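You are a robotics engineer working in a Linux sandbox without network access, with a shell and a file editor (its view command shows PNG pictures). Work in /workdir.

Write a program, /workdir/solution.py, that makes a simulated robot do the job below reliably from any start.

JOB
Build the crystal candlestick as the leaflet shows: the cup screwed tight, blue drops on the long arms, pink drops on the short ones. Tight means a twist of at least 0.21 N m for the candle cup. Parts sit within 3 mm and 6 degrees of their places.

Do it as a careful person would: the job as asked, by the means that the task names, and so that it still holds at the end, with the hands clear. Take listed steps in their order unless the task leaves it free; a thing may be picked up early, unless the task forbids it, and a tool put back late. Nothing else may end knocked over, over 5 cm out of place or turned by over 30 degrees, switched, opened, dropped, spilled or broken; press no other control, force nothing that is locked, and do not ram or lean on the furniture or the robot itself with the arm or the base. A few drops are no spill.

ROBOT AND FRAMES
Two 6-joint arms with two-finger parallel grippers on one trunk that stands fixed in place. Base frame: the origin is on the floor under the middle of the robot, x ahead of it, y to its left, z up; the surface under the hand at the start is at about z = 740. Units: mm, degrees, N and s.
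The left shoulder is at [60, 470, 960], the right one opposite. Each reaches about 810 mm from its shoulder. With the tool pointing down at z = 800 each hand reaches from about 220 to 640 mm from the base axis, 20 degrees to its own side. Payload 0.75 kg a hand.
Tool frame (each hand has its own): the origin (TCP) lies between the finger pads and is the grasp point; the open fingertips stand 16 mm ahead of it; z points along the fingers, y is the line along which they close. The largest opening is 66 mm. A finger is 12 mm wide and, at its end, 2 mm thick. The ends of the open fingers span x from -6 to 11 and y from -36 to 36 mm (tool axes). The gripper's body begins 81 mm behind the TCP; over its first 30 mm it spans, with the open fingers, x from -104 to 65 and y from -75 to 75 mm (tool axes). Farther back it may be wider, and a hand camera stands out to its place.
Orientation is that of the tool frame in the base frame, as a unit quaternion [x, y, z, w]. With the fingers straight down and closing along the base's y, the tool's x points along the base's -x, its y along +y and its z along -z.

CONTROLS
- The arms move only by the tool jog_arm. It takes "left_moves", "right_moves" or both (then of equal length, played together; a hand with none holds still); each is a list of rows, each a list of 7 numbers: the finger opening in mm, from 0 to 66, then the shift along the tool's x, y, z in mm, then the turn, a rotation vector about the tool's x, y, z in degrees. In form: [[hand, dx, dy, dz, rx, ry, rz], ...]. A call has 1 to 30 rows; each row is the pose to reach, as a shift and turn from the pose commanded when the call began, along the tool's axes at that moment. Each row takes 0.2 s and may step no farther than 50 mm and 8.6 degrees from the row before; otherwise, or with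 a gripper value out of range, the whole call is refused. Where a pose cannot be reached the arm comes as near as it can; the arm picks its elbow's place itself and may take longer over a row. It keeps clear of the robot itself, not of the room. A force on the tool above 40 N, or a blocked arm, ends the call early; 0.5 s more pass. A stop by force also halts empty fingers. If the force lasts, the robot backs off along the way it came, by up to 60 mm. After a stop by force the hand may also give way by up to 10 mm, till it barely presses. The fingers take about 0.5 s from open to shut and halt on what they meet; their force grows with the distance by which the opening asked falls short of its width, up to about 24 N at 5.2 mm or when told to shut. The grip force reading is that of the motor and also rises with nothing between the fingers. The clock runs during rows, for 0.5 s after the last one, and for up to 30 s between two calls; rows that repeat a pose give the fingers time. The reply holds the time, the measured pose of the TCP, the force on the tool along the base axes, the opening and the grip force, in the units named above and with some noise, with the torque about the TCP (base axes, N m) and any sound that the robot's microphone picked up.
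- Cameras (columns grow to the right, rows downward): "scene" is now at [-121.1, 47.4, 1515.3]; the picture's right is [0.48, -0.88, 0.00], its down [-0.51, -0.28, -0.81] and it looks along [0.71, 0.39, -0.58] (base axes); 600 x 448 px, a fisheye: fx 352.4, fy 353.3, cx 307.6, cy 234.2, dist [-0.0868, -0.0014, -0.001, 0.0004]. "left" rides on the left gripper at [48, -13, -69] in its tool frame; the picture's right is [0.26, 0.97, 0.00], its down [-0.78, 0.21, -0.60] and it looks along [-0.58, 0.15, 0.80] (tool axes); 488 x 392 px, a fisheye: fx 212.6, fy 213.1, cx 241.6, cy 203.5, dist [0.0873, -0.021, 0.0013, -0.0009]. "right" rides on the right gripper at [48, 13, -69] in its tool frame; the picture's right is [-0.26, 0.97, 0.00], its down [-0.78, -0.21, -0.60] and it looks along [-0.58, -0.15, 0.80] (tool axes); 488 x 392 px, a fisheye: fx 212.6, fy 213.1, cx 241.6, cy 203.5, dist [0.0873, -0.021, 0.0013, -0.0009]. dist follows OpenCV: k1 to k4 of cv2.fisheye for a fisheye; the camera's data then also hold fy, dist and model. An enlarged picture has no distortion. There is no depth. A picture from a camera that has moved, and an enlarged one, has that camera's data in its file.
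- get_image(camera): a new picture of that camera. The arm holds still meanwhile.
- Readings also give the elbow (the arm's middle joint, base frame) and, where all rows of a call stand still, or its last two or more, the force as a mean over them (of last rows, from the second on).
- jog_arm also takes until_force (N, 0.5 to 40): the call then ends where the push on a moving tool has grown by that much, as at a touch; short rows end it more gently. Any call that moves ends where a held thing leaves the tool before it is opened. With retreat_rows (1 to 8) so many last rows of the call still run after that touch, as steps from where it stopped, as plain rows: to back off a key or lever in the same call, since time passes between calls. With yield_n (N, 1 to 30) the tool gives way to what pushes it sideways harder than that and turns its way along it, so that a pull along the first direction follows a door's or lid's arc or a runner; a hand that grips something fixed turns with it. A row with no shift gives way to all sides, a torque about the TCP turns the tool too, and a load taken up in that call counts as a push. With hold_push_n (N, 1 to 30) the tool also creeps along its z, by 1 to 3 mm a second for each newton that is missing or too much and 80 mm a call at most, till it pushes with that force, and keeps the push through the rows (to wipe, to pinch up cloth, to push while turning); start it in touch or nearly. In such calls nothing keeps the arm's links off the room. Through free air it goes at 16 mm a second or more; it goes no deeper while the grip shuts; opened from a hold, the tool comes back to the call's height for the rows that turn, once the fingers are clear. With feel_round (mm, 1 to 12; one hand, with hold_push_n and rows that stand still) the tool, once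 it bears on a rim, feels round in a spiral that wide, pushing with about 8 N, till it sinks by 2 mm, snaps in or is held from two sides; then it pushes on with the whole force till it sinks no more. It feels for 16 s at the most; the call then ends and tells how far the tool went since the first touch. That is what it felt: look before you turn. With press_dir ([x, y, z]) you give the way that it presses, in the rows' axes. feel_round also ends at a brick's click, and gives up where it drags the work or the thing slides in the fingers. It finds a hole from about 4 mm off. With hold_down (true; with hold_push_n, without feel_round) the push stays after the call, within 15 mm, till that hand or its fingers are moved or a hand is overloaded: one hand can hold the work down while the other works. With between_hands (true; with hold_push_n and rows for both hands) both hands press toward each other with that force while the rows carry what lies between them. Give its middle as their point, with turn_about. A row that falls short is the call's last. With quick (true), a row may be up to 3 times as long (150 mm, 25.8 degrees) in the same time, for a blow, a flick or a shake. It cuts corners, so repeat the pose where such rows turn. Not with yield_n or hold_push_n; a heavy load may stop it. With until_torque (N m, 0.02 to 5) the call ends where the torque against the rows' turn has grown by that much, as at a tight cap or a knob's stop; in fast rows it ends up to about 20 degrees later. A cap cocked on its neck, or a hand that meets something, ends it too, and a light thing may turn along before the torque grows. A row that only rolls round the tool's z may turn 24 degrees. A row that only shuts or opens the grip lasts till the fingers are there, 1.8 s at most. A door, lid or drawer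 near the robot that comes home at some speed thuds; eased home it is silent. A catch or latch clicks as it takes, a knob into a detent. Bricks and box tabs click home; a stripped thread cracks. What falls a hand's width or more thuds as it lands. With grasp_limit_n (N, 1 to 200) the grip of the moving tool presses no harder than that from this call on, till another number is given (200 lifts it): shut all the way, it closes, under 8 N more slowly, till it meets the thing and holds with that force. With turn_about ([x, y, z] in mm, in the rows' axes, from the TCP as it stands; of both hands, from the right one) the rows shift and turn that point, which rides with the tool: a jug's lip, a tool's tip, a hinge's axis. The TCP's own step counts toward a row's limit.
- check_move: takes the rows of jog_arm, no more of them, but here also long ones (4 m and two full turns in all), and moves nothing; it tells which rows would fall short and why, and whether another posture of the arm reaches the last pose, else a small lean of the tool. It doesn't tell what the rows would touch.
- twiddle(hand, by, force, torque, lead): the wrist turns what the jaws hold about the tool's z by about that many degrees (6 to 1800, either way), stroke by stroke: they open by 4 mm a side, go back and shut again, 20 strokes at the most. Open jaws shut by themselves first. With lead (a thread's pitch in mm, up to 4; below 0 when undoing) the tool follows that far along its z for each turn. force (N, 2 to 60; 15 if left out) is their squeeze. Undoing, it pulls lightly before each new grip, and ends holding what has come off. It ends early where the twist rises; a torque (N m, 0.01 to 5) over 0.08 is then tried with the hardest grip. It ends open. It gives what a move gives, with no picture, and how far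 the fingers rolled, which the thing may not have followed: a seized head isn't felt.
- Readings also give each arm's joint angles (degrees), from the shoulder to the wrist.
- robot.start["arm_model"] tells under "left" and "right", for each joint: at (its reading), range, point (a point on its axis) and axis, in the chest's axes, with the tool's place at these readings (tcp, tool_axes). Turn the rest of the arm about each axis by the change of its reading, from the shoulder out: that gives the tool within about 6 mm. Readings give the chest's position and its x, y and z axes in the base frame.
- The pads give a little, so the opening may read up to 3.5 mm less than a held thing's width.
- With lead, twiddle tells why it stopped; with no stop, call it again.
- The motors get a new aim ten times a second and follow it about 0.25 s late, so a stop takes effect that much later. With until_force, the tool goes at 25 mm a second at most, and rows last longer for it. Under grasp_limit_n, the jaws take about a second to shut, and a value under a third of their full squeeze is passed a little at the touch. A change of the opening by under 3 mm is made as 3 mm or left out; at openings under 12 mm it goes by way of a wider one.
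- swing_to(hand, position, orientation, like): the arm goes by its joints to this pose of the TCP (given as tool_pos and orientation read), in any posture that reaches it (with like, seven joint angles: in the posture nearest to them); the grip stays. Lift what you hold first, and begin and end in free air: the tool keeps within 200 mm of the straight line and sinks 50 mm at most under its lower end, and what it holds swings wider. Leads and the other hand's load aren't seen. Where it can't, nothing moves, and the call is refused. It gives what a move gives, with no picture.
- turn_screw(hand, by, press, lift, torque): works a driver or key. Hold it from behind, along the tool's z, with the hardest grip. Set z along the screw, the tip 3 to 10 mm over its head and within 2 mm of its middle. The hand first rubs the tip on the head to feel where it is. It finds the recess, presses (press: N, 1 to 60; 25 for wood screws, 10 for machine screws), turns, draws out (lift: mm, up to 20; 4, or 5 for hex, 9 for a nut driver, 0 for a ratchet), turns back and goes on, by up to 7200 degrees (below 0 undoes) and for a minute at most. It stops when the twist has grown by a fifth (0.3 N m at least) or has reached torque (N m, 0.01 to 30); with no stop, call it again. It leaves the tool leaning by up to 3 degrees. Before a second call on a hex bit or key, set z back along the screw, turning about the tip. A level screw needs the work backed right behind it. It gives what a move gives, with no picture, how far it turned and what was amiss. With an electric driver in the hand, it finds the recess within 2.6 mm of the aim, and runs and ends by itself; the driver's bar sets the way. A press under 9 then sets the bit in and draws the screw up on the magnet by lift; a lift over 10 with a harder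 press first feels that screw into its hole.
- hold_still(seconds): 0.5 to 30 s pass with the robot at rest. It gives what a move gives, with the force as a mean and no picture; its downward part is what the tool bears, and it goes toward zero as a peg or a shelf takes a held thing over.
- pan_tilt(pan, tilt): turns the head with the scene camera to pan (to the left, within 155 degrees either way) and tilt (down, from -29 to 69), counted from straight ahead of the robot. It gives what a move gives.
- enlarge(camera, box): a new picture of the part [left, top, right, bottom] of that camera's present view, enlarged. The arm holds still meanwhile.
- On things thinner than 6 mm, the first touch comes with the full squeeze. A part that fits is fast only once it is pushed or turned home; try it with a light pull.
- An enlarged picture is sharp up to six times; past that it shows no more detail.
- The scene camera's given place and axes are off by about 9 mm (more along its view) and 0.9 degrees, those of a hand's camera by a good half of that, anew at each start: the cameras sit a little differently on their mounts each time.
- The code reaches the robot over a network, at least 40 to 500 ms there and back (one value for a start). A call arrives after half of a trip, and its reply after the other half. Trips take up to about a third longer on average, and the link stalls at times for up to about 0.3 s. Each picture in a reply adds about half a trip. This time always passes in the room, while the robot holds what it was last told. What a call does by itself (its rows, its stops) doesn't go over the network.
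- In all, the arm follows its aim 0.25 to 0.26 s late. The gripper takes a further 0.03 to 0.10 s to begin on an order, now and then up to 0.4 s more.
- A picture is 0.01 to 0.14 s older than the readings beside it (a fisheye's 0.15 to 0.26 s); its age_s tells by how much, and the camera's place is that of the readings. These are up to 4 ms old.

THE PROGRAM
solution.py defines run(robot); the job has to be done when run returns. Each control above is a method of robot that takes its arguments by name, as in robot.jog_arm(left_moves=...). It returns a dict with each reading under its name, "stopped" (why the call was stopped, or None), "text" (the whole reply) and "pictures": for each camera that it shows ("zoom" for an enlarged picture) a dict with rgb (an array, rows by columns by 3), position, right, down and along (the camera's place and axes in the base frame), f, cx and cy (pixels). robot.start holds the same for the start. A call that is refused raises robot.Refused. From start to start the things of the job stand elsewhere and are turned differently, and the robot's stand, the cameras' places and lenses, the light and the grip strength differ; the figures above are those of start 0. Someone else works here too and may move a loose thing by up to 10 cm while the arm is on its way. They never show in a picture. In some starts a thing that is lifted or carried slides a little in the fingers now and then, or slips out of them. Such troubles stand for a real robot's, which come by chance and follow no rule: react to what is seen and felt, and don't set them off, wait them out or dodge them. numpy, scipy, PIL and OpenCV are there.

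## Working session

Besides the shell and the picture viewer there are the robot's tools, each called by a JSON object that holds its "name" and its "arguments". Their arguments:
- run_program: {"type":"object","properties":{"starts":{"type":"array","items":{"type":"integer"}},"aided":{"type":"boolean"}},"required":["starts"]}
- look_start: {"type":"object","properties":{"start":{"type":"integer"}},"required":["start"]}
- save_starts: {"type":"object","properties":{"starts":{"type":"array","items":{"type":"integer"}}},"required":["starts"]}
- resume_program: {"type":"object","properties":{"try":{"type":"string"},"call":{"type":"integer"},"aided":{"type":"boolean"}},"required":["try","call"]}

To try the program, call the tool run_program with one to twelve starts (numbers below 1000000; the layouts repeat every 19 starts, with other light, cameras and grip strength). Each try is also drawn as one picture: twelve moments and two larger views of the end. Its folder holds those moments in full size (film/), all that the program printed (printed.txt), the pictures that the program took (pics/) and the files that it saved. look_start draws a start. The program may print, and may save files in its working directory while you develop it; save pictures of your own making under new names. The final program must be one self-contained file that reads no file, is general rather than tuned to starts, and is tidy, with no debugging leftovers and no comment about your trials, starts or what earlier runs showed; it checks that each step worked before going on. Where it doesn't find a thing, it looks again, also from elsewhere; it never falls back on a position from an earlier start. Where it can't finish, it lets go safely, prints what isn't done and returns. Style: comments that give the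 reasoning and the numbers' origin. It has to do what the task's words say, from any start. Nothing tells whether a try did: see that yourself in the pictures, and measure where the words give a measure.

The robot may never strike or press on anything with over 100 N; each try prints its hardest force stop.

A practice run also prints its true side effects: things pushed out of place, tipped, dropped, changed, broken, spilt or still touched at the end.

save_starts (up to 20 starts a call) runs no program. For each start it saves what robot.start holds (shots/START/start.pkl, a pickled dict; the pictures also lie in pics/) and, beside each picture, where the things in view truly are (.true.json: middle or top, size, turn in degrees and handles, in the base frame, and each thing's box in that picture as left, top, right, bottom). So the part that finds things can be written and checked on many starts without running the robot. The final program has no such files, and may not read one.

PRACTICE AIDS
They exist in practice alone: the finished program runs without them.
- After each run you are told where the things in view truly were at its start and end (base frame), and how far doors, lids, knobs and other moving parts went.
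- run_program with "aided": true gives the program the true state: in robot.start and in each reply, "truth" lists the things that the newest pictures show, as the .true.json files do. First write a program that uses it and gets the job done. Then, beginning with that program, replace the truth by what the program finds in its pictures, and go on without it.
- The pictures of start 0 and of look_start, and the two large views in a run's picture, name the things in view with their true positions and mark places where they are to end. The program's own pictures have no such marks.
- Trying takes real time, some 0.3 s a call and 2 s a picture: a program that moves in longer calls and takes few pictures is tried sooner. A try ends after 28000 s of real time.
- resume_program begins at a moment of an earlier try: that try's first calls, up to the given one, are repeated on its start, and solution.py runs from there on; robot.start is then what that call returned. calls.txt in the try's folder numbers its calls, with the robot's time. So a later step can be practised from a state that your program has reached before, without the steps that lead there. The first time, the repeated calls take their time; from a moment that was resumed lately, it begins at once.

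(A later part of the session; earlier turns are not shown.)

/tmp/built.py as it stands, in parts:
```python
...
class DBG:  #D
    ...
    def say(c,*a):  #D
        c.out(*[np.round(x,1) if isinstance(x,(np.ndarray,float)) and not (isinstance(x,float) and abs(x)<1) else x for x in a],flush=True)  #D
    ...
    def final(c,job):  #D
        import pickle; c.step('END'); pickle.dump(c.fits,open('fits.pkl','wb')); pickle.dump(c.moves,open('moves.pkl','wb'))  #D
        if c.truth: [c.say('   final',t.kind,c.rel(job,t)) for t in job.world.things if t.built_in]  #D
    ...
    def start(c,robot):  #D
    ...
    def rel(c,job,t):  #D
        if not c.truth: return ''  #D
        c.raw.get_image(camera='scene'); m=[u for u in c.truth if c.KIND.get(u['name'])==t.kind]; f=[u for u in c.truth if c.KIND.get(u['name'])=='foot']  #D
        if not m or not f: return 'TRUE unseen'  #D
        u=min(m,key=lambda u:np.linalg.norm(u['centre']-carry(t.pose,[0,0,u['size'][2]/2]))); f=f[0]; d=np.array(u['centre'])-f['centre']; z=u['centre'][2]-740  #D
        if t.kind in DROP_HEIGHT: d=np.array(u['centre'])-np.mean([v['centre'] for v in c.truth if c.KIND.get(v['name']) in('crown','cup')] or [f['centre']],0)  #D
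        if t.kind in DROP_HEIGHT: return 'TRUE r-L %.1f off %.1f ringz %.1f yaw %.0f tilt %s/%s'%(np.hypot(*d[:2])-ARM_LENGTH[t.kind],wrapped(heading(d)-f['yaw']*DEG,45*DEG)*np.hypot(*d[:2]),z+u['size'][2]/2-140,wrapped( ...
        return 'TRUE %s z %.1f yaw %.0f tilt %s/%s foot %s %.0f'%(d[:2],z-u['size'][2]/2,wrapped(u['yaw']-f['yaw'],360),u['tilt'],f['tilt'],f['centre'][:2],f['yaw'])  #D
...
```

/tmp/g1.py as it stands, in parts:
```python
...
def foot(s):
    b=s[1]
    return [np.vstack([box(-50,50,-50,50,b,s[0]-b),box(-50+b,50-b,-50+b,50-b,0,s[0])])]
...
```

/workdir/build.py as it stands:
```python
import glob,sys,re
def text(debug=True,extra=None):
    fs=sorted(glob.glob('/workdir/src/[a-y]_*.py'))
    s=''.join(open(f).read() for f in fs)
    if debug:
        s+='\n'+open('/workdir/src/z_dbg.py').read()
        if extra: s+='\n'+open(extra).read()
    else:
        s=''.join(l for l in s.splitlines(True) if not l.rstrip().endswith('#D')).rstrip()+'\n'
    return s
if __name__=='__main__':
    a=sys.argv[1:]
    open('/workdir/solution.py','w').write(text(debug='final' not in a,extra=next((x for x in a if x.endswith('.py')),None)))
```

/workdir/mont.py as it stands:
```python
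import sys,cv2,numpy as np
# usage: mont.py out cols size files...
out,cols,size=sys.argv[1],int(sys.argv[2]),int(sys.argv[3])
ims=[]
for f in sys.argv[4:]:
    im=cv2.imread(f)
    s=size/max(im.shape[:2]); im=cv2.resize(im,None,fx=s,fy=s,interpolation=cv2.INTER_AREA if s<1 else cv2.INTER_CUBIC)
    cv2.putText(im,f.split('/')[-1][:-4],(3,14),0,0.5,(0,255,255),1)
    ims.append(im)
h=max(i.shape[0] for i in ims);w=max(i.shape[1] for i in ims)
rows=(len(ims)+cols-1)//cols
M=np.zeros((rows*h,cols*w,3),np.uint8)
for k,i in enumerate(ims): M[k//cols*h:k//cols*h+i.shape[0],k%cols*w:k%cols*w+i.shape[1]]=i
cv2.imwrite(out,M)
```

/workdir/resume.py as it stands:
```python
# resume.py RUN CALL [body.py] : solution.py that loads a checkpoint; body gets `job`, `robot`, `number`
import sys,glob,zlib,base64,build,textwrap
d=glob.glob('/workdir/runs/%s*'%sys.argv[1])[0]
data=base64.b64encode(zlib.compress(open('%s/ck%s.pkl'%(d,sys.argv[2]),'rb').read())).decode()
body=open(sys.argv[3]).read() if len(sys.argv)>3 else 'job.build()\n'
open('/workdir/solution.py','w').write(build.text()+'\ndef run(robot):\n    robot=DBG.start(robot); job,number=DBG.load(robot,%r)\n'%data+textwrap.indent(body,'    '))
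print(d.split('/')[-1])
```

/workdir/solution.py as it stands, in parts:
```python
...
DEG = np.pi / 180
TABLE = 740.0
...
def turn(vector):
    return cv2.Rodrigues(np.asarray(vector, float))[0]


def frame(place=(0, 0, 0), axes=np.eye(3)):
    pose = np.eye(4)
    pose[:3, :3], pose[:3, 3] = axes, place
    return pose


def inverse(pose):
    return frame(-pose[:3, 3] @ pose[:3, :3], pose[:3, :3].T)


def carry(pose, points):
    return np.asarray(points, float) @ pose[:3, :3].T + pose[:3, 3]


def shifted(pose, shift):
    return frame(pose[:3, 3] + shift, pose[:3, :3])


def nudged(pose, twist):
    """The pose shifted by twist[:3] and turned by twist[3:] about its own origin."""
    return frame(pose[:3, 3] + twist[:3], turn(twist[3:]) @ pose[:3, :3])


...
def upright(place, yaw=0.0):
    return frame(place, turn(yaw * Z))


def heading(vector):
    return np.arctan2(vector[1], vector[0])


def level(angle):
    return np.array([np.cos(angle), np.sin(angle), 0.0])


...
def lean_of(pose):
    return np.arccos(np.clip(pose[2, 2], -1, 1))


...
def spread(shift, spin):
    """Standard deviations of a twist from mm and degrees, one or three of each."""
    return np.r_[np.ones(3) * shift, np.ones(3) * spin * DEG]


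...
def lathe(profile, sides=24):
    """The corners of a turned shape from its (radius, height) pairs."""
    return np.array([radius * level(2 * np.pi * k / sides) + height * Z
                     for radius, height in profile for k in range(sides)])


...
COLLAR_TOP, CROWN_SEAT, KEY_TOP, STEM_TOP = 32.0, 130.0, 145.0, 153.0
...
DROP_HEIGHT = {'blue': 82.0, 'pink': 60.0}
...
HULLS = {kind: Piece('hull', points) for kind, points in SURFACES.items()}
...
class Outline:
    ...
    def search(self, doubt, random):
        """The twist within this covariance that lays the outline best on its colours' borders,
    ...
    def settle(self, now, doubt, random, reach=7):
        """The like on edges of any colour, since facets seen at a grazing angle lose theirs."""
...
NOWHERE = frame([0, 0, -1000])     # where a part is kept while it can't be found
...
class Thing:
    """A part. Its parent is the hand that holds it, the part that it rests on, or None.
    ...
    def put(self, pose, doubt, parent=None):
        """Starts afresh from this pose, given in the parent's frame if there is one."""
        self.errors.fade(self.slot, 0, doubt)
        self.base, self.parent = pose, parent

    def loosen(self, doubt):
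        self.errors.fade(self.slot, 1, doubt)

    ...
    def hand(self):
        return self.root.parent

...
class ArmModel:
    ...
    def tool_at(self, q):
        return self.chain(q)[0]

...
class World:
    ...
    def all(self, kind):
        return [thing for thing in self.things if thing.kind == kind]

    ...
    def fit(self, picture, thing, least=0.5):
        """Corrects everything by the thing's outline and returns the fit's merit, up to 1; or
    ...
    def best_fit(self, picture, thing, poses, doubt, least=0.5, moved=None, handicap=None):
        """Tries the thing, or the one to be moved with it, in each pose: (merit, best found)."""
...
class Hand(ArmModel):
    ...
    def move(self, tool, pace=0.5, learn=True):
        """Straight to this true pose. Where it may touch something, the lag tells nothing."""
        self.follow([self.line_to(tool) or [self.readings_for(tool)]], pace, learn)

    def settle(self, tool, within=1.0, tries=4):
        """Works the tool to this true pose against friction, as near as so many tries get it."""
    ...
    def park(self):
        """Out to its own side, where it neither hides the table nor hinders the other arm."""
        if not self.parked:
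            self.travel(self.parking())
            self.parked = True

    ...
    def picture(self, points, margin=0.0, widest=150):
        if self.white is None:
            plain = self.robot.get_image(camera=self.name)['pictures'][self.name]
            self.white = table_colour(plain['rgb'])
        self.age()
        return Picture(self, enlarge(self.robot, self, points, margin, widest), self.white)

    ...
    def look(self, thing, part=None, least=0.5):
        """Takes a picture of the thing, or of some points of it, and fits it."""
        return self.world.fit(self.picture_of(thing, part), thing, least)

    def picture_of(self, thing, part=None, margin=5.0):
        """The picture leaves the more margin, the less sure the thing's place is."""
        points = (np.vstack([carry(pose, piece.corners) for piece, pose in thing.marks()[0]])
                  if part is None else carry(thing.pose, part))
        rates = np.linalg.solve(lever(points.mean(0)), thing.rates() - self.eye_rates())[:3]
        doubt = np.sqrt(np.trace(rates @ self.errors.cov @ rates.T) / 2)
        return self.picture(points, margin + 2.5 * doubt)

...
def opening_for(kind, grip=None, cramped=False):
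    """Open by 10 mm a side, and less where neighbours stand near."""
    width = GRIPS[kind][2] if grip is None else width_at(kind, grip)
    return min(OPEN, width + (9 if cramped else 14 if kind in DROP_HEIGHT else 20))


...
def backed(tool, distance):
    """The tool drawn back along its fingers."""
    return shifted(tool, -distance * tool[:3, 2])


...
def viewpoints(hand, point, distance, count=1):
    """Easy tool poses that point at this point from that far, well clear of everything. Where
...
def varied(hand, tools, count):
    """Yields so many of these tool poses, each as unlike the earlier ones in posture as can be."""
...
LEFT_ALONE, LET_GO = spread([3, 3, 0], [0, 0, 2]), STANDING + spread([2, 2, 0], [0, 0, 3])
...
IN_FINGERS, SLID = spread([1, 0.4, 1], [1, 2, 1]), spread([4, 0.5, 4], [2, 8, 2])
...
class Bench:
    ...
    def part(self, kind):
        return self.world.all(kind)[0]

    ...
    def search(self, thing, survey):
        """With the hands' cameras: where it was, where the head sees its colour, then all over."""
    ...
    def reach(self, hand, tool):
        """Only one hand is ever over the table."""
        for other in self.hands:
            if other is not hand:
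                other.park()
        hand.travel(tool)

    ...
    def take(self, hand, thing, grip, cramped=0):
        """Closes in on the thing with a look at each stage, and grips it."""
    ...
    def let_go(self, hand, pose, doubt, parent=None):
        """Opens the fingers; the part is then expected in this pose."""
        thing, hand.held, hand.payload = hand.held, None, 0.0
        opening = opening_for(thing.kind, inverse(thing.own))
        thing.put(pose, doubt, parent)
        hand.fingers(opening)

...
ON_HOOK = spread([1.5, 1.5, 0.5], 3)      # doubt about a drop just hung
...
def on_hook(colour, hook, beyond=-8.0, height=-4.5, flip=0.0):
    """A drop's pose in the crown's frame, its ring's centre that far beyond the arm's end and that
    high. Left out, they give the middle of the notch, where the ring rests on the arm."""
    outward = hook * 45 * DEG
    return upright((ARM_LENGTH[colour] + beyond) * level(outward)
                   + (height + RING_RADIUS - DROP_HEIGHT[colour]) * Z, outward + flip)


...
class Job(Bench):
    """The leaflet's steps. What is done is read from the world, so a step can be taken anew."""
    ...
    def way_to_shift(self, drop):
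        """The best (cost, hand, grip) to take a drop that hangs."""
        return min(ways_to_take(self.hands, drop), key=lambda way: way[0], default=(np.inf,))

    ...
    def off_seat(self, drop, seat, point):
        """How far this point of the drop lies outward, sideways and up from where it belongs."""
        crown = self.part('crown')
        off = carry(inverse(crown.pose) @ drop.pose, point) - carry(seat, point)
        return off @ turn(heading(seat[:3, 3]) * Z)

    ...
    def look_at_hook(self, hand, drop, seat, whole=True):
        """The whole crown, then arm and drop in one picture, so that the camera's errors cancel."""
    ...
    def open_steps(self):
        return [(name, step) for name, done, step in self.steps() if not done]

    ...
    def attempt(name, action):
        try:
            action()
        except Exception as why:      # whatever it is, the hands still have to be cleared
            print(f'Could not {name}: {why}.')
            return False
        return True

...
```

```bash
cd /workdir && cat > dev/x_sample.py <<'E'
# dev only: measures where the drops hang on the sample (start 2)
def run(robot):
    J=Job(DBG.start(robot)); DBG.quiet=2
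    J.attempt(*J.open_steps()[0]); W=J.world; hand=J.hands[0]; DBG.quiet=False
    spot=np.array([688,422,TABLE]); foot=Thing(W.errors,'foot',upright(spot),spread([15,15,1],[.2,.2,5]))
    bead=Thing(W.errors,'long bead',upright((COLLAR_TOP+42)*Z),spread(.3,[.3,.3,10]),foot)
    crown=Thing(W.errors,'crown',upright(CROWN_SEAT*Z),spread([.3,.3,1],[.3,.3,1]),foot)
    tools=viewpoints(hand,spot+130*Z,150,5); DBG.say('views',len(tools))
    drops=[]
    for k,tool in enumerate(varied(hand,tools,6)):
        J.reach(hand,tool)
        if not k:
            p=hand.picture((spot+130*Z)[None],140)
            m,pose=W.best_fit(p,crown,[upright(spot,a*DEG) for a in range(0,90,10)],spread([20,20,1],[.2,.2,5]),0.5,foot)
            DBG.say('sample',m,pose); foot.put(pose,LET_GO); W.things+=[foot,bead,crown]
            drops=[Thing(W.errors,c,on_hook(c,h),spread([2.5,2.5,2.5],3),crown) for c in DROP_HEIGHT for h in range(c=='pink',8,2)]
            W.things+=drops
        hand.look(crown)
        for d in drops:
            p=hand.picture_of(d,np.vstack([HULLS[d.kind].corners,carry(inverse(d.pose)@crown.pose,lathe([(12,0)],4))]))
            W.fit(p,crown) and W.fit(p,d)
    for d in drops:
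        off=carry(inverse(crown.pose)@d.pose,DROP_HEIGHT[d.kind]/2*Z)-carry(d.base,DROP_HEIGHT[d.kind]/2*Z)
        DBG.say('SAMPLE',d.kind,off@turn(heading(d.base[:3,3])*Z),lean_of(d.pose)/DEG,np.sqrt(np.diag(W.errors.cov)[d.slot][:3]))
    hand.park(); DBG.final(J)
E
python3 build.py dev/x_sample.py && python3 -m py_compile solution.py && echo ok
```

```text
ok
```

{"name": "run_program", "arguments": {"starts": [2], "aided": true}}

```text
start 2: the program ran to its end; ended at 268 s after 149 calls; force stops 0; side effects: none; picture: runs/050_start2/film.png
truly, at the start (base frame, mm): candlestick foot middle [331.0, 77.0, 817.0], turned -104.0 degrees; round stem bead middle [207.0, 259.0, 761.0], turned 124.0 degrees; long stem bead middle [465.0, 127.0, 768.0], turned -99.0 degrees; hook crown middle [416.0, 412.0, 748.0], turned 162.0 degrees; candle middle [504.0, -12.0, 775.0], turned -14.0 degrees; long prism drop middle [286.0, -47.0, 789.0], turned 3.0 degrees; long prism drop middle [332.0, -45.0, 789.0], turned 3.0 degrees; long prism drop middle [378.0, -43.0, 789.0], turned 3.0 degrees; long prism drop middle [424.0, -40.0, 789.0], turned 3.0 degrees; short prism drop middle [312.0, -143.0, 778.0], turned -13.0 degrees; short prism drop middle [357.0, -153.0, 778.0], turned -13.0 degrees; short prism drop middle [401.0, -164.0, 778.0], turned -13.0 degrees; short prism drop middle [446.0, -175.0, 778.0], turned -13.0 degrees; candle cup middle [415.0, 203.0, 755.0], turned -48.0 degrees; drop holder middle [355.0, -44.0, 753.0], turned -87.0 degrees; drop holder middle [379.0, -159.0, 753.0], turned -103.0 degrees
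truly, at the end (base frame, mm): candlestick foot middle [331.0, 77.0, 817.0], turned -104.0 degrees; round stem bead middle [207.0, 259.0, 761.0], turned 124.0 degrees; long stem bead middle [465.0, 127.0, 768.0], turned -99.0 degrees; hook crown middle [416.0, 412.0, 748.0], turned 162.0 degrees; candle middle [504.0, -12.0, 775.0], turned -14.0 degrees; long prism drop middle [286.0, -47.0, 789.0], turned 3.0 degrees; long prism drop middle [332.0, -45.0, 789.0], turned 3.0 degrees; long prism drop middle [378.0, -43.0, 789.0], turned 3.0 degrees; long prism drop middle [424.0, -40.0, 789.0], turned 3.0 degrees; short prism drop middle [312.0, -143.0, 778.0], turned -13.0 degrees; short prism drop middle [357.0, -153.0, 778.0], turned -13.0 degrees; short prism drop middle [401.0, -164.0, 778.0], turned -13.0 degrees; short prism drop middle [446.0, -175.0, 778.0], turned -13.0 degrees; candle cup middle [415.0, 203.0, 755.0], turned -48.0 degrees; sample sign middle [600.0, 418.0, 757.0], turned -84.0 degrees
```

```bash
cd /workdir && grep -n -A70 "^views" runs/050_start2/log.txt | grep -v "fit#" | head -30; grep -n SAMPLE runs/050_start2/log.txt; grep -c REJECTED runs/050_start2/log.txt; ls runs/050_start2/f*.jpg | tail -18 | head -12 | xargs python3 mont.py /tmp/m2.png 4 380
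```

```text
29:views 7
39-sample 0.5206262893314483 [[ -0.1  -1.   -0.  698. ]
40- [  1.   -0.1   0.  423.8]
41- [ -0.   -0.    1.  739.9]
42- [  0.    0.    0.    1. ]]
145:SAMPLE blue [-0.1 -0.   0.2] 0.2338707488940428 [0.1 0.1 0.2]
146:SAMPLE blue [-0.2 -0.   0. ] 0.008086351584732221 [0.1 0.1 0.2]
147:SAMPLE blue [-0.1 -0.   0.2] 0.27912239053851257 [0.1 0.2 0.2]
148:SAMPLE blue [-0.1 -0.   0.4] 0.32506788970987727 [0.1 0.2 0.2]
149:SAMPLE pink [-0.1  0.  -0. ] 0.19385735114103353 [0.1 0.1 0.1]
150:SAMPLE pink [-0.1 -0.   0.1] 0.18251122751901747 [0.1 0.1 0.2]
151:SAMPLE pink [-0.1  0.   0.3] 0.24580923598743615 [0.1 0.2 0.2]
152:SAMPLE pink [-0.1  0.   0.2] 0.49715061640802144 [0.1 0.2 0.2]
9
```

```bash
cd /workdir && cp dev/final_049.py solution.py && grep -n "GRIPS = " -B4 -A8 src/*.py | cut -c1-130; grep -n "DROP_HEIGHT =\|RING_RADIUS =\|ARM_LENGTH =" src/*.py; cat > /tmp/reg2.py <<'E'
import re,glob,numpy as np
np.set_printoptions(suppress=True,precision=2,linewidth=160)
H={'blue':82,'pink':60}
ins={'blue':[],'pink':[]}; rel={'blue':[],'pink':[]}
for f in sorted(glob.glob('runs/03[0-9]*/log.txt')+glob.glob('runs/04*/log.txt')):
    k=None
    for l in open(f):
        m=re.search(r'take (blue|pink)',l)
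        if m: k=m[1]
        m=re.match(r'\s+inspected (\w+) True \[(.*?)\] \[(.*?)\] (\S+)',l)
        if m: ins[m[1]].append([*map(float,m[2].split()),*map(float,m[3].split()),float(m[4])])
        m=re.match(r'\s+released \[(.*?)\] \[(.*?)\] (\S+)',l)
        if m and k: rel[k].append([*map(float,m[1].split()),*map(float,m[2].split()),float(m[3])])
for name,D in(('released',rel),('inspected',ins)):
  for k,v in D.items():
    v=np.array(v); mid,ring=v[:,:3],v[:,3:6]; tip=mid+(mid-ring)*(H[k]/2)/(H[k]/2-10)
    print(name,k,len(v))
    for n,p in(('ring',ring),('mid',mid),('tip',tip)):
        d=np.linalg.norm(p,axis=1); print('  ',n,'mean',p.mean(0),'sd',p.std(0),'norm pct 50/90/97/100',np.percentile(d,[50,90,97,100]),'>2.3 %.2f >2.6 %.2f >3 %.3f'%((d>2.3).mean(),(d>2.6).mean(),(d>3).mean()))
    print('   ring side hist',np.histogram(ring[:,1],np.arange(-2,2.1,.4))[0],'mid side',np.histogram(mid[:,1],np.arange(-2,2.1,.4))[0])
E
python3 /tmp/reg2.py
```

```text
src/b_shapes.py-91-                                       (4.9, top - 24.2)], 8), rough=0.5)
src/b_shapes.py-92-          for colour, top in DROP_HEIGHT.items()}
src/b_shapes.py-93-# For each kind: the height at which the pads take it, how far ahead of the TCP that is on the
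src/b_shapes.py-94-# pads, and its width there. The crown is taken by its hub, above the arms; a drop by its ring.
src/b_shapes.py:95:GRIPS = {'foot': (100, 4, 8.8), 'round bead': (21, 8, 47), 'long bead': (28, 8, 33),
src/b_shapes.py-96-         'crown': (11, 10, 23), 'cup': (23, 6, 30), 'candle': (48, 5, 21),
src/b_shapes.py-97-         'blue': (DROP_HEIGHT['blue'] - RING_RADIUS, 10, 20),
src/b_shapes.py-98-         'pink': (DROP_HEIGHT['pink'] - RING_RADIUS, 10, 20)}
src/b_shapes.py-99-# The like for a part that has fallen over; a drop is then taken by its prism.
src/b_shapes.py:100:SIDE_GRIPS = {**GRIPS, 'cup': (19, 6, 30),
src/b_shapes.py-101-              **{colour: (top - 35, 10, 13.4) for colour, top in DROP_HEIGHT.items()}}
src/b_shapes.py-102-# How a fallen part can come to rest: the leans of its axis (degrees) that its profile allows.
src/b_shapes.py-103-LEANS = {'round bead': (90, 67, 38), 'long bead': (90,), 'cup': (88, 70, 180), 'candle': (90,),
src/b_shapes.py-104-         'blue': (90,), 'pink': (90,)}
src/b_shapes.py-105-
src/b_shapes.py-106-
src/b_shapes.py-107-def surface_points(pieces, spacing=8.0):
src/b_shapes.py-108-    """Points all over a shape, to keep the hand away from."""
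src/b_shapes.py:39:ARM_LENGTH = {'blue': 84.0, 'pink': 62.0}
src/b_shapes.py:40:DROP_HEIGHT = {'blue': 82.0, 'pink': 60.0}
released blue 190
   ring mean [-0.13  0.05 -0.03] sd [0.83 0.29 0.16] norm pct 50/90/97/100 [0.63 1.4  1.95 2.91] >2.3 0.01 >2.6 0.01 >3 0.000
   mid mean [-0.05  0.76 -0.02] sd [0.83 0.52 0.17] norm pct 50/90/97/100 [1.12 1.72 2.08 3.05] >2.3 0.01 >2.6 0.01 >3 0.005
   tip mean [ 0.06  1.69 -0.01] sd [0.84 1.32 0.17] norm pct 50/90/97/100 [2.27 3.13 3.72 3.96] >2.3 0.49 >2.6 0.37 >3 0.147
   ring side hist [  0   0   4   8  32 136  10   0   0   0] mid side [ 0  4  2  0  0 25 42 84 30  3]
released pink 155
   ring mean [ 0.38  0.1  -0.02] sd [0.71 0.26 0.07] norm pct 50/90/97/100 [0.58 1.23 1.83 2.8 ] >2.3 0.02 >2.6 0.01 >3 0.000
   mid mean [ 0.46  0.71 -0.01] sd [0.71 0.4  0.08] norm pct 50/90/97/100 [1.06 1.56 2.   2.97] >2.3 0.03 >2.6 0.01 >3 0.000
   tip mean [0.57 1.63 0.01] sd [0.72 1.14 0.11] norm pct 50/90/97/100 [2.21 3.02 3.29 3.66] >2.3 0.46 >2.6 0.24 >3 0.110
   ring side hist [  0   0   1   5  29 114   6   0   0   0] mid side [ 0  0  3  0  2 23 37 80 10  0]
inspected blue 160
   ring mean [-0.12  0.98  0.03] sd [0.95 0.39 0.09] norm pct 50/90/97/100 [1.35 1.84 2.29 3.27] >2.3 0.03 >2.6 0.01 >3 0.006
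   mid mean [-0.07  0.09  0.01] sd [0.93 0.24 0.09] norm pct 50/90/97/100 [0.64 1.59 2.03 2.81] >2.3 0.01 >2.6 0.01 >3 0.000
   tip mean [ 0.01 -1.09 -0.01] sd [0.93 0.77 0.11] norm pct 50/90/97/100 [1.34 2.52 2.87 3.45] >2.3 0.16 >2.6 0.08 >3 0.025
   ring side hist [ 0  0  3  1  0  1 21 82 52  0] mid side [  0   0   0   7  27 123   3   0   0   0]
inspected pink 160
   ring mean [ 0.48  0.88 -0.04] sd [0.66 0.35 0.07] norm pct 50/90/97/100 [1.17 1.64 1.84 2.16] >2.3 0.00 >2.6 0.00 >3 0.000
   mid mean [ 0.5   0.13 -0.06] sd [0.65 0.23 0.08] norm pct 50/90/97/100 [0.71 1.31 1.61 1.91] >2.3 0.00 >2.6 0.00 >3 0.000
   tip mean [ 0.53 -1.   -0.1 ] sd [0.65 0.79 0.11] norm pct 50/90/97/100 [1.38 2.2  2.66 3.47] >2.3 0.06 >2.6 0.04 >3 0.019
   ring side hist [ 0  0  2  0  2 10 22 98 26  0] mid side [  0   0   1   3  23 124   9   0   0   0]
```

```bash
cd /workdir
grep -n "MARK" runs/046_start60/log.txt | head -40; ls runs/046_start60 runs/046_start79 runs/046_start87 runs/043_start68 | grep ck | tr '\n' ' '; sed -n 1,224p src/f_hand.py
```

```text
# ---------------------------------------------------------------- moving an arm

# A joint stays behind its aim by a band of friction against its last direction of travel, by a
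# share of its load (per N m) and by a rest. These are first guesses; each move refines them.
LAG = np.array([[0.12, 0.74, 0.38, 0.12, 0.16, 0.13],
                [0, -0.115, -0.1, -0.5, -0.4, 0],
                [0, 0, 0, 0, 0, 0]]).T * DEG
LAG_DOUBT = np.array([[0.03, 0.12, 0.08, 0.04, 0.05, 0.04],
                      [0, 0.02, 0.03, 0.2, 0.2, 0],
                      [0.1, 0.1, 0.1, 0.1, 0.1, 0.1]]).T * DEG
LAG_SCATTER = np.array([0.08, 0.12, 0.18, 0.17, 0.2, 0.18]) * DEG
STIFFNESS = np.array([4.0, 4.2, 3.0, 0.7, 0.7, 0.15]) / DEG      # N m per radian
ROLL_FRICTION = 0.05                                              # N m
ROW_SHIFT, ROW_TURN = 28.0, 5.5 * DEG     # a row's limits, less room for the friction bands
JOINT_SWEEP = np.array([600, 600, 500, 200, 200, 120])      # the hand's way in mm per radian
OPEN, FOREARM_RADIUS = 66.0, 45.0


def within_range(q):
    return bool(((q >= JOINT_LOW) & (q <= JOINT_HIGH)).all())


class Hand(ArmModel):
    """An arm that is steered by its joints' readings and keeps clear of what the world holds."""

    def __init__(self, robot, world, side):
        super().__init__(world.errors, side, robot.start)
        self.robot, self.world, self.held, self.grip = robot, world, None, OPEN
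        self.width = 0.0                              # of what it holds
        self.seat = NOWHERE, None                     # where that would land, and on what
        self.reply, self.parked, self.adrift = robot.start, False, True
        self.aim = self.wanted = self.q               # joint angles: as commanded, as meant
        self.way = np.zeros(6)                        # -1 to 1: where in its friction band
        self.lags, self.lags_cov = LAG.copy(), LAG_DOUBT[..., None] ** 2 * np.eye(3)

    def read(self, reply):
        self.reply, self.opening = reply, reply[self.name + '_grip_width']
        self.q = joints_for(self.name, self.pose_in(reply))

    def causes(self, q):
        return np.c_[self.way, gravity_load(*forward(self.name, q), self.payload), np.ones(6)]

    def lag(self, q):
        """How far the aim has to lead for the joints to get to q on their present way."""
        return (self.lags * self.causes(q)).sum(1)

    def learn(self):
        """A Kalman step for the lag of each joint that has just been driven in free air."""
        causes = self.causes(self.q)
        self.lags_cov[:, 2, 2] += (0.3 * LAG_SCATTER) ** 2
        for k in np.flatnonzero(abs(self.way) == 1):
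            push = self.lags_cov[k] @ causes[k]
            gain = push / (causes[k] @ push + LAG_SCATTER[k] ** 2)
            miss = self.aim[k] - self.q[k] - self.lags[k] @ causes[k]
            self.lags[k] += gain * np.clip(miss, -DEG, DEG)
            self.lags_cov[k] -= np.outer(gain, push)

    def send(self, aims, **options):
        """One call of jog_arm through these commanded joint angles."""
        origin = inverse(forward(self.name, self.aim)[0])
        rows = [[float(self.grip), *(between(np.eye(4), origin @ forward(self.name, aim)[0])
                                     / spread(1, 1)).round(3).tolist()] for aim in aims]
        before = self.q  #D
        self.read(self.robot.jog_arm(**{self.name + '_moves': rows}, **options))
        self.aim = aims[-1]
        DBG.move(self, before, len(rows), options)  #D
        if self.reply['stopped']:
            self.lost_aim()
        if self.held and (self.opening < self.width / 2
                          or 'left the tool' in str(self.reply['stopped'])):
            self.lost_part()
        return self.reply

    def lost_part(self):
        """The foot is never carried high. Any other part may be anywhere now, unless it was right
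        over the hole that it came from, or over the stem or hook that it was bound for."""
        thing, self.held, self.payload = self.held, None, 0.0
        seat, bearer = self.seat
        if thing.kind == 'foot':
            thing.put(on_table(thing.pose), spread([3, 3, 0.1], [0.15, 0.15, 5]))
        elif bearer and level_distance(carry(bearer.pose, seat[:3, 3]), thing.place) < 25:
            thing.put(seat, spread(0.7, 3), bearer)
            self.world.unconfirmed.append(thing)
        else:
            thing.put(NOWHERE, STANDING)
        raise Setback(f'the {thing.name} has slipped out')

    def lost_aim(self):
        """After a call that chose its own end, the aim is only known to lie near the readings."""
        self.way[:], self.wanted, self.aim, self.adrift = 0, self.q, self.q, True

    def swing(self, q):
        """In free air: to these readings by the robot's own path, which leaves the aim known."""
        self.way[:] = 0
        aim = q + self.lag(q)
        pose = forward(self.name, aim)[0]
        self.read(self.robot.swing_to(
            hand=self.name, position=pose[:3, 3].tolist(), like=np.insert(aim / DEG, 2, 0).tolist(),
            orientation=Rotation.from_matrix(pose[:3, :3]).as_quat().tolist()))
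        self.aim, self.wanted, self.adrift = aim, self.q, False

    def aims_along(self, corners, pace):
        """An aim for each row along straight lines through these readings, easing in and out."""
        corners = np.vstack([self.wanted, corners])
        # Each call's aim scatters by a millimetre or so; a joint that has nowhere to go is left
        # in the middle of its friction band, where that doesn't stir it.
        self.way[np.ptp(corners, axis=0) < 0.1 * DEG] = 0
        rows = [0.0]
        for first, second in zip(corners, corners[1:]):
            poses = [forward(self.name, q)[0] for q in np.linspace(first, second, 3)]
            steps = np.array([between(*poses[:2]), between(*poses[1:])])
            rows.append(rows[-1] + 1e-6 + 2 / pace * max(
                np.linalg.norm(steps[:, :3], axis=1).max() / ROW_SHIFT,
                np.linalg.norm(steps[:, 3:], axis=1).max() / ROW_TURN))
        count = int(np.ceil(rows[-1] + 1.2))
        speeds = np.minimum(np.minimum(np.arange(count) + 1.5, np.arange(count, 0, -1) - 0.2), 2)
        aims = []
        for stop in np.cumsum(speeds) / speeds.sum() * rows[-1]:
            q = np.array([np.interp(stop, rows, column) for column in corners.T])
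            self.way = np.clip(self.way + (q - self.wanted) / (0.08 * DEG), -1, 1)
            self.wanted = q
            aims.append(q + self.lag(q))
        return aims + aims[-1:] * 2     # time to come to rest, as pictures are a quarter second old

    def follow(self, legs, pace, learn=True):
        """Along each leg's readings at this share of full speed, and checks that it got there."""
        aims = [aim for leg in legs for aim in self.aims_along(leg, pace)]
        self.parked = False
        for part in np.array_split(aims, int(np.ceil(len(aims) / 30))):
            if self.send(part)['stopped']:
                raise Setback(f"the {self.name} arm was stopped: {self.reply['stopped']}")
        miss = between(forward(self.name, self.q)[0], forward(self.name, self.wanted)[0])
        if np.linalg.norm(miss / spread(25, 10)) > 1:     # twice what friction can explain
            self.lost_aim()
            raise Setback(f'the {self.name} arm has not gone where it was sent')
        if learn and not self.adrift:
            self.learn()

    def readings_for(self, tool):
        """Like joints_to, but never more than 2 degrees into the margins of the joints' ranges."""
        q = np.clip(self.joints_to(tool), JOINT_LOW - 2 * DEG, JOINT_HIGH + 2 * DEG)
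        if np.linalg.norm(between(self.tool_at(q), tool) / spread(25, 7)) > 1:
            raise Setback(f'the {self.name} arm does not reach that far')
        return q

    def line_to(self, tool):
        """Joint readings along a straight line to this true pose; None if any is out of range."""
        start = self.tool_at(self.wanted)
        twist = between(start, tool)
        count = 1 + int(max(np.linalg.norm(twist[:3]) / 12, np.linalg.norm(twist[3:]) / (8 * DEG)))
        line = [self.joints_to(nudged(start, twist * (k + 1) / count)) for k in range(count)]
        return line if all(map(within_range, line[1:] or line)) else None

    def move(self, tool, pace=0.5, learn=True):
        """Straight to this true pose. Where it may touch something, the lag tells nothing."""
        self.follow([self.line_to(tool) or [self.readings_for(tool)]], pace, learn)

    def settle(self, tool, within=1.0, tries=4):
        """Works the tool to this true pose against friction, as near as so many tries get it."""
        goal = self.readings_for(tool)
        for attempt in range(tries + 1):
            # Height matters least, and a turn counts by how far it moves the end of a part.
            miss = between(self.tool, tool)
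            off = np.linalg.norm(miss * [1, 1, 0.5, 40, 40, 25])
            if off <= within or (attempt == tries and off < 6):
                DBG.say('      settled', attempt, miss / spread(1, 1))  #D
                return
            _, points, axes = forward(self.name, self.q)
            reach = np.linalg.norm(np.cross(axes, tool[:3, 3] - points), axis=1) + 25
            wrong = abs(goal - self.q) * reach > within / 2
            self.way, self.wanted = np.sign(goal - self.q) * wrong, np.where(wrong, goal, self.q)
            self.send([self.wanted + self.lag(goal)] * 2)
            self.learn()
        self.lost_aim()
        raise Setback(f'the {self.name} arm stays {off:.0f} mm off its goal')

    def press(self, force, rows=3):
        """From rest against something firm: bears straight down on it with this force (N)."""
        tool, points, axes = forward(self.name, self.q)
        torques = -force * np.cross(axes, tool[:3, 3] - points)[:, 2] / 1000
        self.way, self.wanted = np.clip(torques * 4, -1, 1), self.q
        last = self.q + self.lag(self.q) + torques / STIFFNESS
        return self.send([*np.linspace(self.aim, last, rows + 1)[1:], last])

    def feel_down(self):
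        """Straight down till the hand or its load bears on something, or the table is reached."""
        depths = np.linspace(0, self.tool[2, 3] - TABLE, 31)[1:]
        rows = [[self.grip, *(-depth * self.tool[2, :3]).tolist(), 0, 0, 0] for depth in depths]
        self.read(self.robot.jog_arm(**{self.name + '_moves': rows}, until_force=8))
        self.lost_aim()

    def roll(self, angle, step, **options):
        """Turns the last joint alone; clockwise as seen from the wrist if the angle is positive."""
        turns = np.linspace(0, angle, 1 + int(np.ceil(abs(angle) / step)))[1:]
        # A call takes 30 rows, and a rotation vector tells turns of under 180 degrees only.
        calls = int(np.ceil(max(len(turns) / 30, abs(angle) / (170 * DEG))))
        for part in np.array_split(turns, calls):
            steps = (part - part[0] + turns[0])[:, None] * np.eye(6)[5] * MIRROR[self.name]
            self.wanted = self.wanted + steps[-1]
            if self.send(self.aim + steps, **options)['stopped']:
                break
        return self.reply

    def twist(self):
        """The torque (N m) with which the wrist turns clockwise, beyond its own friction.

        The reading scatters by 0.035 N m, so it is averaged with what the joint's lag tells.
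        """
        lag = MIRROR[self.name] * (self.aim - self.q)[5] * STIFFNESS[5]
        read = -np.dot(self.reply[self.name + '_ft_torque'], self.tool[:3, 2])
        DBG.say('      twist lag %.3f read %.2f' % (lag, read), self.reply[self.name + '_contact_force'], self.opening, self.reply[self.name + '_gripper_force'])  #D
        return (2 * lag + read) / 3 - ROLL_FRICTION

    def fingers(self, opening, rows=4):
        """Opens or shuts the fingers while the arm rests where it is."""
        self.grip, self.way[:], self.wanted = opening, 0, self.q
        self.send([self.q + self.lag(self.q)] * rows)

    def grips(self, width):
        """Whether the fingers have shut to this width, less what the pads give."""
        return -5 < self.opening - width < 3

    def room(self, tool, points, opening=None, cargo=None):
        """The clearance from points, table and platform: of the fingers, and of all the rest."""
```

```bash
cd /workdir && for d in runs/03[5-9]_* runs/04[0-6]_*; do [ -f $d/log.txt ] && echo $d $(grep "MARK hang blue drop [12] \|MARK look the drops\|MARK hang pink drop 1" $d/log.txt | awk '{print $3}' | tr '\n' ' '); done; grep -n "MARK\|released\|turn by\|inspected" runs/035_start62/log.txt | sed -n 12,60p | cut -c1-150
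```

```text
runs/035_start60 283 313 471 660
runs/035_start61 278 312 466 635
runs/035_start62 301 355 515 700
runs/035_start63 298 352 506 672
runs/035_start64 329 363 472 709
runs/035_start65 283 319 481 648
runs/035_start66 281 318 472 660
runs/035_start67 347 402 583 771
runs/035_start68 279 330 464 645
runs/035_start69 332 366 481 643
runs/035_start70 303 360 535 723
runs/035_start71 278 309 440 603
runs/036_start40
runs/037_start40
runs/038_start60
runs/038_start61
runs/038_start62
runs/038_start63
runs/038_start65
runs/038_start66
runs/038_start68
runs/038_start70
runs/040_start60
runs/040_start62
runs/041_start60
runs/041_start61
runs/041_start62
runs/041_start63
runs/042_start61
runs/042_start68
runs/043_start61
runs/043_start68
runs/046_start60
runs/046_start79
runs/046_start87
195:== call 285 t 551 MARK seated None
204:== call 301 t 576 MARK hang blue drop 1 None
205:== call 301 t 576 MARK drop cost 0.7 None
230:   released [-1.8  1.  -0.3] [-2.   0.1 -0.3] 1.8 TRUE r-L -10.9 off 1.8 ringz -5.0 yaw 0 tilt 2/0
245:   released [ 0.6  0.8 -0.2] [ 0.5  0.  -0.2] 1.5 TRUE r-L -7.8 off 1.2 ringz -5.0 yaw 0 tilt 1/0
246:== call 355 t 654 MARK hang blue drop 2 None
247:== call 355 t 654 MARK drop cost 1.0 None
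272:   released [-0.3  0.8 -0. ] [-0.3 -0.9 -0.1] 3.4 TRUE r-L -8.7 off 1.7 ringz -4.0 yaw 0 tilt 3/0
273:== call 390 t 706 MARK hang blue drop 3 None
274:== call 390 t 706 turn by 105.0
303:== call 410 t 750 MARK drop cost 0.8 None
328:   released [-0.5  0.7 -0.1] [-0.4  0.4 -0.1] 0.7046598858360306 TRUE r-L -8.8 off 0.6 ringz -5.0 yaw 0 tilt 1/0
329:== call 443 t 805 MARK hang blue drop 4 None
330:== call 443 t 805 turn by 105.0
359:== call 462 t 848 MARK drop cost 0.5 None
384:   released [-1.3  0.5 -0.1] [-1.3  0.3 -0.1] 0.37421893934685485 TRUE r-L -9.3 off 0.8 ringz -5.0 yaw 0 tilt 1/0
399:   released [ 0.6  0.9 -0. ] [ 0.5  0.2 -0. ] 1.4 TRUE r-L -8.2 off 1.7 ringz -5.0 yaw 0 tilt 2/0
400:== call 515 t 929 MARK hang pink drop 1 None
401:== call 515 t 929 MARK drop cost 0.3 None
426:   released [0.6 0.6 0. ] [ 0.5 -0.3  0. ] 2.6 TRUE r-L -7.7 off 0.8 ringz -5.0 yaw 0 tilt 3/0
427:== call 546 t 975 MARK hang pink drop 2 None
428:== call 546 t 975 turn by 45.0
446:== call 562 t 1008 MARK drop cost 0.4 None
471:   released [1.1 1.1 0. ] [ 1.   0.2 -0. ] 2.5 TRUE r-L -7.7 off 1.3 ringz -5.0 yaw 0 tilt 3/0
472:== call 596 t 1060 MARK hang pink drop 3 None
473:== call 596 t 1060 turn by 90.0
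491:== call 616 t 1101 MARK drop cost 0.4 None
516:   released [-0.4 -0.   0.1] [-0.5  0.2  0.1] 0.62755584422898 TRUE r-L -8.9 off 0.2 ringz -5.0 yaw -1 tilt 0/0
517:== call 650 t 1152 MARK hang pink drop 4 None
518:== call 650 t 1152 turn by 90.0
536:== call 668 t 1190 MARK drop cost 0.4 None
561:   released [ 0.5  0.8 -0. ] [ 0.5  0.2 -0. ] 1.7 TRUE r-L -7.0 off 1.0 ringz -5.0 yaw 0 tilt 2/0
562:== call 700 t 1241 MARK look the drops over None
614:   inspected blue True [0.  0.2 0.1] [0.2 0.5 0.1] 0.5663240474971498 TRUE r-L -8.3 off 0.7 ringz -5.0 yaw 0 tilt 1/0
615:   inspected blue True [ 0.2 -0.6  0.1] [0.1 0.8 0.1] 2.8 TRUE r-L -7.6 off 1.4 ringz -5.0 yaw 0 tilt 3/0
616:   inspected blue True [-1.9 -0.3 -0.1] [-2.   1.1 -0.1] 2.5 TRUE r-L -9.8 off 0.7 ringz -5.0 yaw 0 tilt 3/0
617:   inspected blue True [ 0.3  0.2 -0.1] [ 0.3  1.1 -0.1] 1.5 TRUE r-L -8.3 off 0.7 ringz -5.0 yaw 0 tilt 1/0
618:   inspected pink True [-0.9  0.3 -0.1] [-1.   1.1 -0.1] 2.4 TRUE r-L -9.0 off 1.0 ringz -5.0 yaw 0 tilt 2/0
619:   inspected pink True [ 1.1  0.2 -0.1] [ 1.1  0.9 -0.1] 1.8 TRUE r-L -7.0 off 1.0 ringz -5.0 yaw 0 tilt 2/0
620:   inspected pink True [-0.3  0.3 -0.1] [-0.3  0.3 -0.1] 0.17849511081706745 TRUE r-L -8.0 off 0.0 ringz -5.0 yaw 0 tilt 0/0
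621:   inspected pink True [ 0.6  0.2 -0.1] [ 0.6  0.9 -0.1] 2.1 TRUE r-L -7.0 off 1.0 ringz -5.0 yaw 0 tilt 2/0
622:== call 740 t 1279 MARK put in the candle None
636:== call 758 t 1324 MARK over candle None
641:== call 767 t 1335 MARK take the hands away None
```

```bash
cd /workdir && grep -h "threaded\|   before" runs/035_start6[0-4]/log.txt | awk '{print $1,$4,$6,$12}' | paste - - | head -24; cat > dev/x_lean.py <<'E'
DBG.quiet=2
job.last_taken=None; job.world.unconfirmed=[]
for h in job.hands: h.__dict__.setdefault('seat',(NOWHERE,None)); h.__dict__.setdefault('width',0.0)
for t in job.world.things: t.name=t.kind
drop=next(d for d in job.world.all('blue') if d.built_in); crown=job.part('crown'); seat=drop.base
_,hand,grip=job.way_to_shift(drop)
def watch(tag,n=2,dt=6):
    for i in range(n):
        drop.loosen(spread([1,1,.3],2)); ok=job.look_at_hook(hand,drop,seat)
        DBG.say(tag,'t %.0f'%DBG.clock,bool(ok),'ring',job.off_seat(drop,seat,drop.pivot),'tip',job.off_seat(drop,seat,0*Z))
        if i<n-1: robot.hold_still(seconds=dt)
hand.grip=opening_for('blue'); job.reach(hand,backed(drop.pose@grip,45)); watch('FIRST',4,20)
out=level(heading(seat[:3,3])); side=np.cross(Z,out)
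for s,th in ((0,0),(1.5,0),(-1.5,0),(0,-3),(0,3),(.7,0),(0,0),(1.5,-2)):
    job.take(hand,drop,grip); hand.move(shifted(hand.tool,7*Z),.12)
    drop.loosen(IN_FINGERS); job.look_at_hook(hand,drop,seat)
    P=frame(carry(seat,drop.pivot)); goal=frame(s*side+7.5*Z)@nudged(P,np.r_[0,0,0,th*DEG*out])@inverse(P)@seat
    hand.settle(crown.pose@goal@inverse(drop.own),.6)
    hand.move(shifted(hand.tool_at(hand.wanted),-8*Z),.1,learn=False)
    job.look_at_hook(hand,drop,seat)
    DBG.say('HELD',s,th,'ring',job.off_seat(drop,seat,drop.pivot),'tip',job.off_seat(drop,seat,0*Z))
    job.let_go(hand,seat,ON_HOOK,crown); watch('  open',1)
    hand.move(backed(hand.tool,45),.3); watch('  away',2,15)
DBG.final(job)
E
python3 resume.py 035_start62 355 dev/x_lean.py && python3 -m py_compile solution.py
```

```text
before 9.9 1.3 1/0	threaded -8.6 0.5 0/0
before 8.2 -0.1 0/0	threaded -11.2 -1.2 1/0
threaded -7.8 1.8 2/0	before 10.4 -0.4 0/0
threaded -9.0 -1.0 0/0	before 9.4 -0.8 0/0
threaded -8.6 0.1 0/0	before 9.8 0.3 0/0
threaded -9.4 0.2 1/0	before 9.7 -1.4 0/0
threaded -7.8 -0.8 1/0	before 10.1 -1.2 0/0
threaded -7.6 -1.0 0/0	before 9.8 -0.9 0/0
threaded -7.0 -1.1 0/0	before 11.2 -1.7 0/0
threaded -8.1 -0.6 0/0	before 10.6 0.2 0/0
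threaded -8.1 -0.6 0/0	before 10.3 -0.3 1/0
threaded -8.0 -1.8 1/0	before 8.3 -2.4 1/0
threaded -9.4 -2.1 1/0	threaded -8.0 -2.2 2/0
before 10.5 -1.8 0/0	threaded -6.5 -1.9 0/0
before 10.0 -1.3 1/0	threaded -7.9 -0.3 1/0
before 10.1 -1.3 1/0	threaded -7.5 -1.7 0/0
before 10.3 -3.7 0/0	threaded -7.5 -0.5 0/0
before 8.7 0.1 1/0	threaded -10.1 1.3 0/0
threaded -6.8 3.0 2/0	before 10.0 0.5 0/0
threaded -8.8 -0.5 1/0	before 10.7 -1.6 0/0
threaded -8.2 -0.7 0/0	before 7.8 0.6 0/0
threaded -9.3 0.8 0/0	threaded -7.3 0.6 1/0
before 9.2 -0.4 0/0	threaded -7.8 -0.6 0/0
before 9.3 -0.2 0/0	threaded -6.8 0.2 1/0
035_start62
```

{"name": "resume_program", "arguments": {"try": "035_start62", "call": 355, "aided": true}}

```text
start 62: the program ran to its end; ended at 1062 s after 221 calls; force stops 0; side effects: none; picture: runs/051_start62/film.png
truly, at the start (base frame, mm): candlestick foot middle [550.0, 22.0, 817.0], turned 178.0 degrees; round stem bead middle [314.0, 106.0, 761.0], turned 152.0 degrees; long stem bead middle [572.0, -76.0, 768.0], turned -78.0 degrees; hook crown middle [465.0, 279.0, 748.0], turned 156.0 degrees; candle middle [355.0, -187.0, 775.0], turned 172.0 degrees; long prism drop middle [305.0, -111.0, 789.0], turned 28.0 degrees; long prism drop middle [346.0, -90.0, 789.0], turned 28.0 degrees; long prism drop middle [387.0, -68.0, 789.0], turned 28.0 degrees; long prism drop middle [427.0, -47.0, 789.0], turned 28.0 degrees; short prism drop middle [431.0, -284.0, 778.0], turned 22.0 degrees; short prism drop middle [473.0, -266.0, 778.0], turned 22.0 degrees; short prism drop middle [516.0, -249.0, 778.0], turned 22.0 degrees; short prism drop middle [558.0, -232.0, 778.0], turned 22.0 degrees; candle cup middle [428.0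, 34.0, 755.0], turned 89.0 degrees; drop holder middle [366.0, -79.0, 753.0], turned -62.0 degrees; drop holder middle [494.0, -258.0, 753.0], turned -68.0 degrees
truly, at the end (base frame, mm): candlestick foot middle [312.0, 111.0, 817.0], turned -150.0 degrees; round stem bead middle [313.0, 111.0, 793.0], turned -53.0 degrees; long stem bead middle [313.0, 111.0, 842.0], turned -59.0 degrees; hook crown middle [313.0, 111.0, 878.0], turned 120.0 degrees; candle middle [355.0, -187.0, 775.0], turned 172.0 degrees; long prism drop middle [247.0, 73.0, 834.0], turned 29.0 degrees; long prism drop middle [346.0, -90.0, 789.0], turned 28.0 degrees; long prism drop middle [387.0, -69.0, 789.0], turned 28.0 degrees; long prism drop middle [427.0, -47.0, 789.0], turned 28.0 degrees; short prism drop middle [431.0, -284.0, 778.0], turned 22.0 degrees; short prism drop middle [473.0, -266.0, 778.0], turned 22.0 degrees; short prism drop middle [516.0, -249.0, 778.0], turned 22.0 degrees; short prism drop middle [558.0, -232.0, 778.0], turned 22.0 degrees; candle cup middle [312.0, 111.0, 901.0], turned 95.0 degrees; drop holder middle [367.0, -79.0, 753.0], turned -62.0 degrees; drop holder middle [494.0, -258.0, 753.0], turned -68.0 degrees
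```

```bash
cd /workdir && grep -E "FIRST|HELD|open|away|EXCEP|Error" runs/051_start62/log.txt | cut -c1-140
```

```text
FIRST t 660 True ring [ 0.6  0.1 -0.2] tip [ 0.9  1.6 -0.2]
FIRST t 682 True ring [ 0.8  0.1 -0.1] tip [ 1.3  1.5 -0.1]
FIRST t 704 True ring [ 1.5  0.  -0. ] tip [ 2.   1.2 -0. ]
FIRST t 725 True ring [2.3 0.  0.1] tip [2.8 1.2 0.1]
HELD 0 0 ring [-0.5  0.8  1.5] tip [-0.5  1.2  1.5]
  open t 750 True ring [0.1 0.3 0.1] tip [0.2 1.5 0.1]
  away t 753 True ring [-0.7  0.   0.1] tip [-0.5  1.2  0.1]
  away t 770 True ring [ 2.1  0.6 -0.3] tip [ 3.2  2.2 -0.2]
HELD 1.5 0 ring [-0.4  1.6  2.3] tip [-0.7  1.3  2.3]
  open t 790 True ring [0.8 0.4 0. ] tip [1.2 2.5 0. ]
  away t 793 True ring [0.2 0.  0.1] tip [0.7 2.1 0.1]
  away t 810 True ring [ 2.3  0.2 -0.3] tip [ 3.2  2.9 -0.2]
HELD -1.5 0 ring [-0.  -1.4  0. ] tip [-0.2 -1.8  0. ]
  open t 832 True ring [ 0.7 -0.8  0. ] tip [0.7 3.5 0.1]
  away t 836 True ring [ 0.5 -1.2  0.1] tip [0.7 3.4 0.2]
  away t 852 True ring [ 3.  -0.8 -0.3] tip [ 3.8  4.3 -0.1]
HELD 0 -3 ring [-1.   0.7  0.2] tip [-1.5 -2.8  0.3]
  open t 874 True ring [-0.3  0.3  0.1] tip [-0.2  0.5  0.1]
  away t 878 True ring [-0.5  0.   0.1] tip [-0.4  0.1  0.1]
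  away t 895 True ring [ 2.2  0.2 -0.3] tip [ 3.   0.9 -0.3]
HELD 0 3 ring [ 0.7 -1.   0.2] tip [0.4 2.7 0.3]
  open t 914 True ring [ 0.8 -0.9 -0. ] tip [1.4 3.4 0.1]
  away t 918 True ring [ 0.3 -0.9  0. ] tip [0.7 3.6 0.2]
  away t 935 True ring [ 2.6 -0.6 -0.3] tip [ 3.7  4.4 -0.2]
HELD 0.7 0 ring [1.  0.6 0.3] tip [0.8 0.4 0.3]
  open t 958 True ring [ 1.2  0.4 -0.1] tip [ 1.8  0.6 -0.1]
  away t 962 True ring [ 1.2  0.  -0. ] tip [ 1.5  0.3 -0. ]
  away t 978 True ring [ 3.2  0.2 -0.3] tip [ 4.   1.  -0.3]
HELD 0 0 ring [ 1.1 -1.1  0.9] tip [ 1.3 -1.1  0.9]
  open t 997 True ring [ 1.7 -0.5 -0.1] tip [2.  3.8 0.1]
  away t 1000 True ring [ 1.6 -0.8 -0. ] tip [1.8 3.5 0.1]
  away t 1017 True ring [ 5.4 -0.3 -0.5] tip [ 6.1  4.6 -0.4]
HELD 1.5 -2 ring [-0.   0.5 -0. ] tip [-0.2 -2.4  0. ]
  open t 1039 True ring [0.7 0.3 0. ] tip [0.8 0.3 0. ]
  away t 1043 True ring [0.5 0.  0.1] tip [ 0.7 -0.1  0.1]
  away t 1060 True ring [ 3.1  0.3 -0.3] tip [ 3.8  0.7 -0.3]
```

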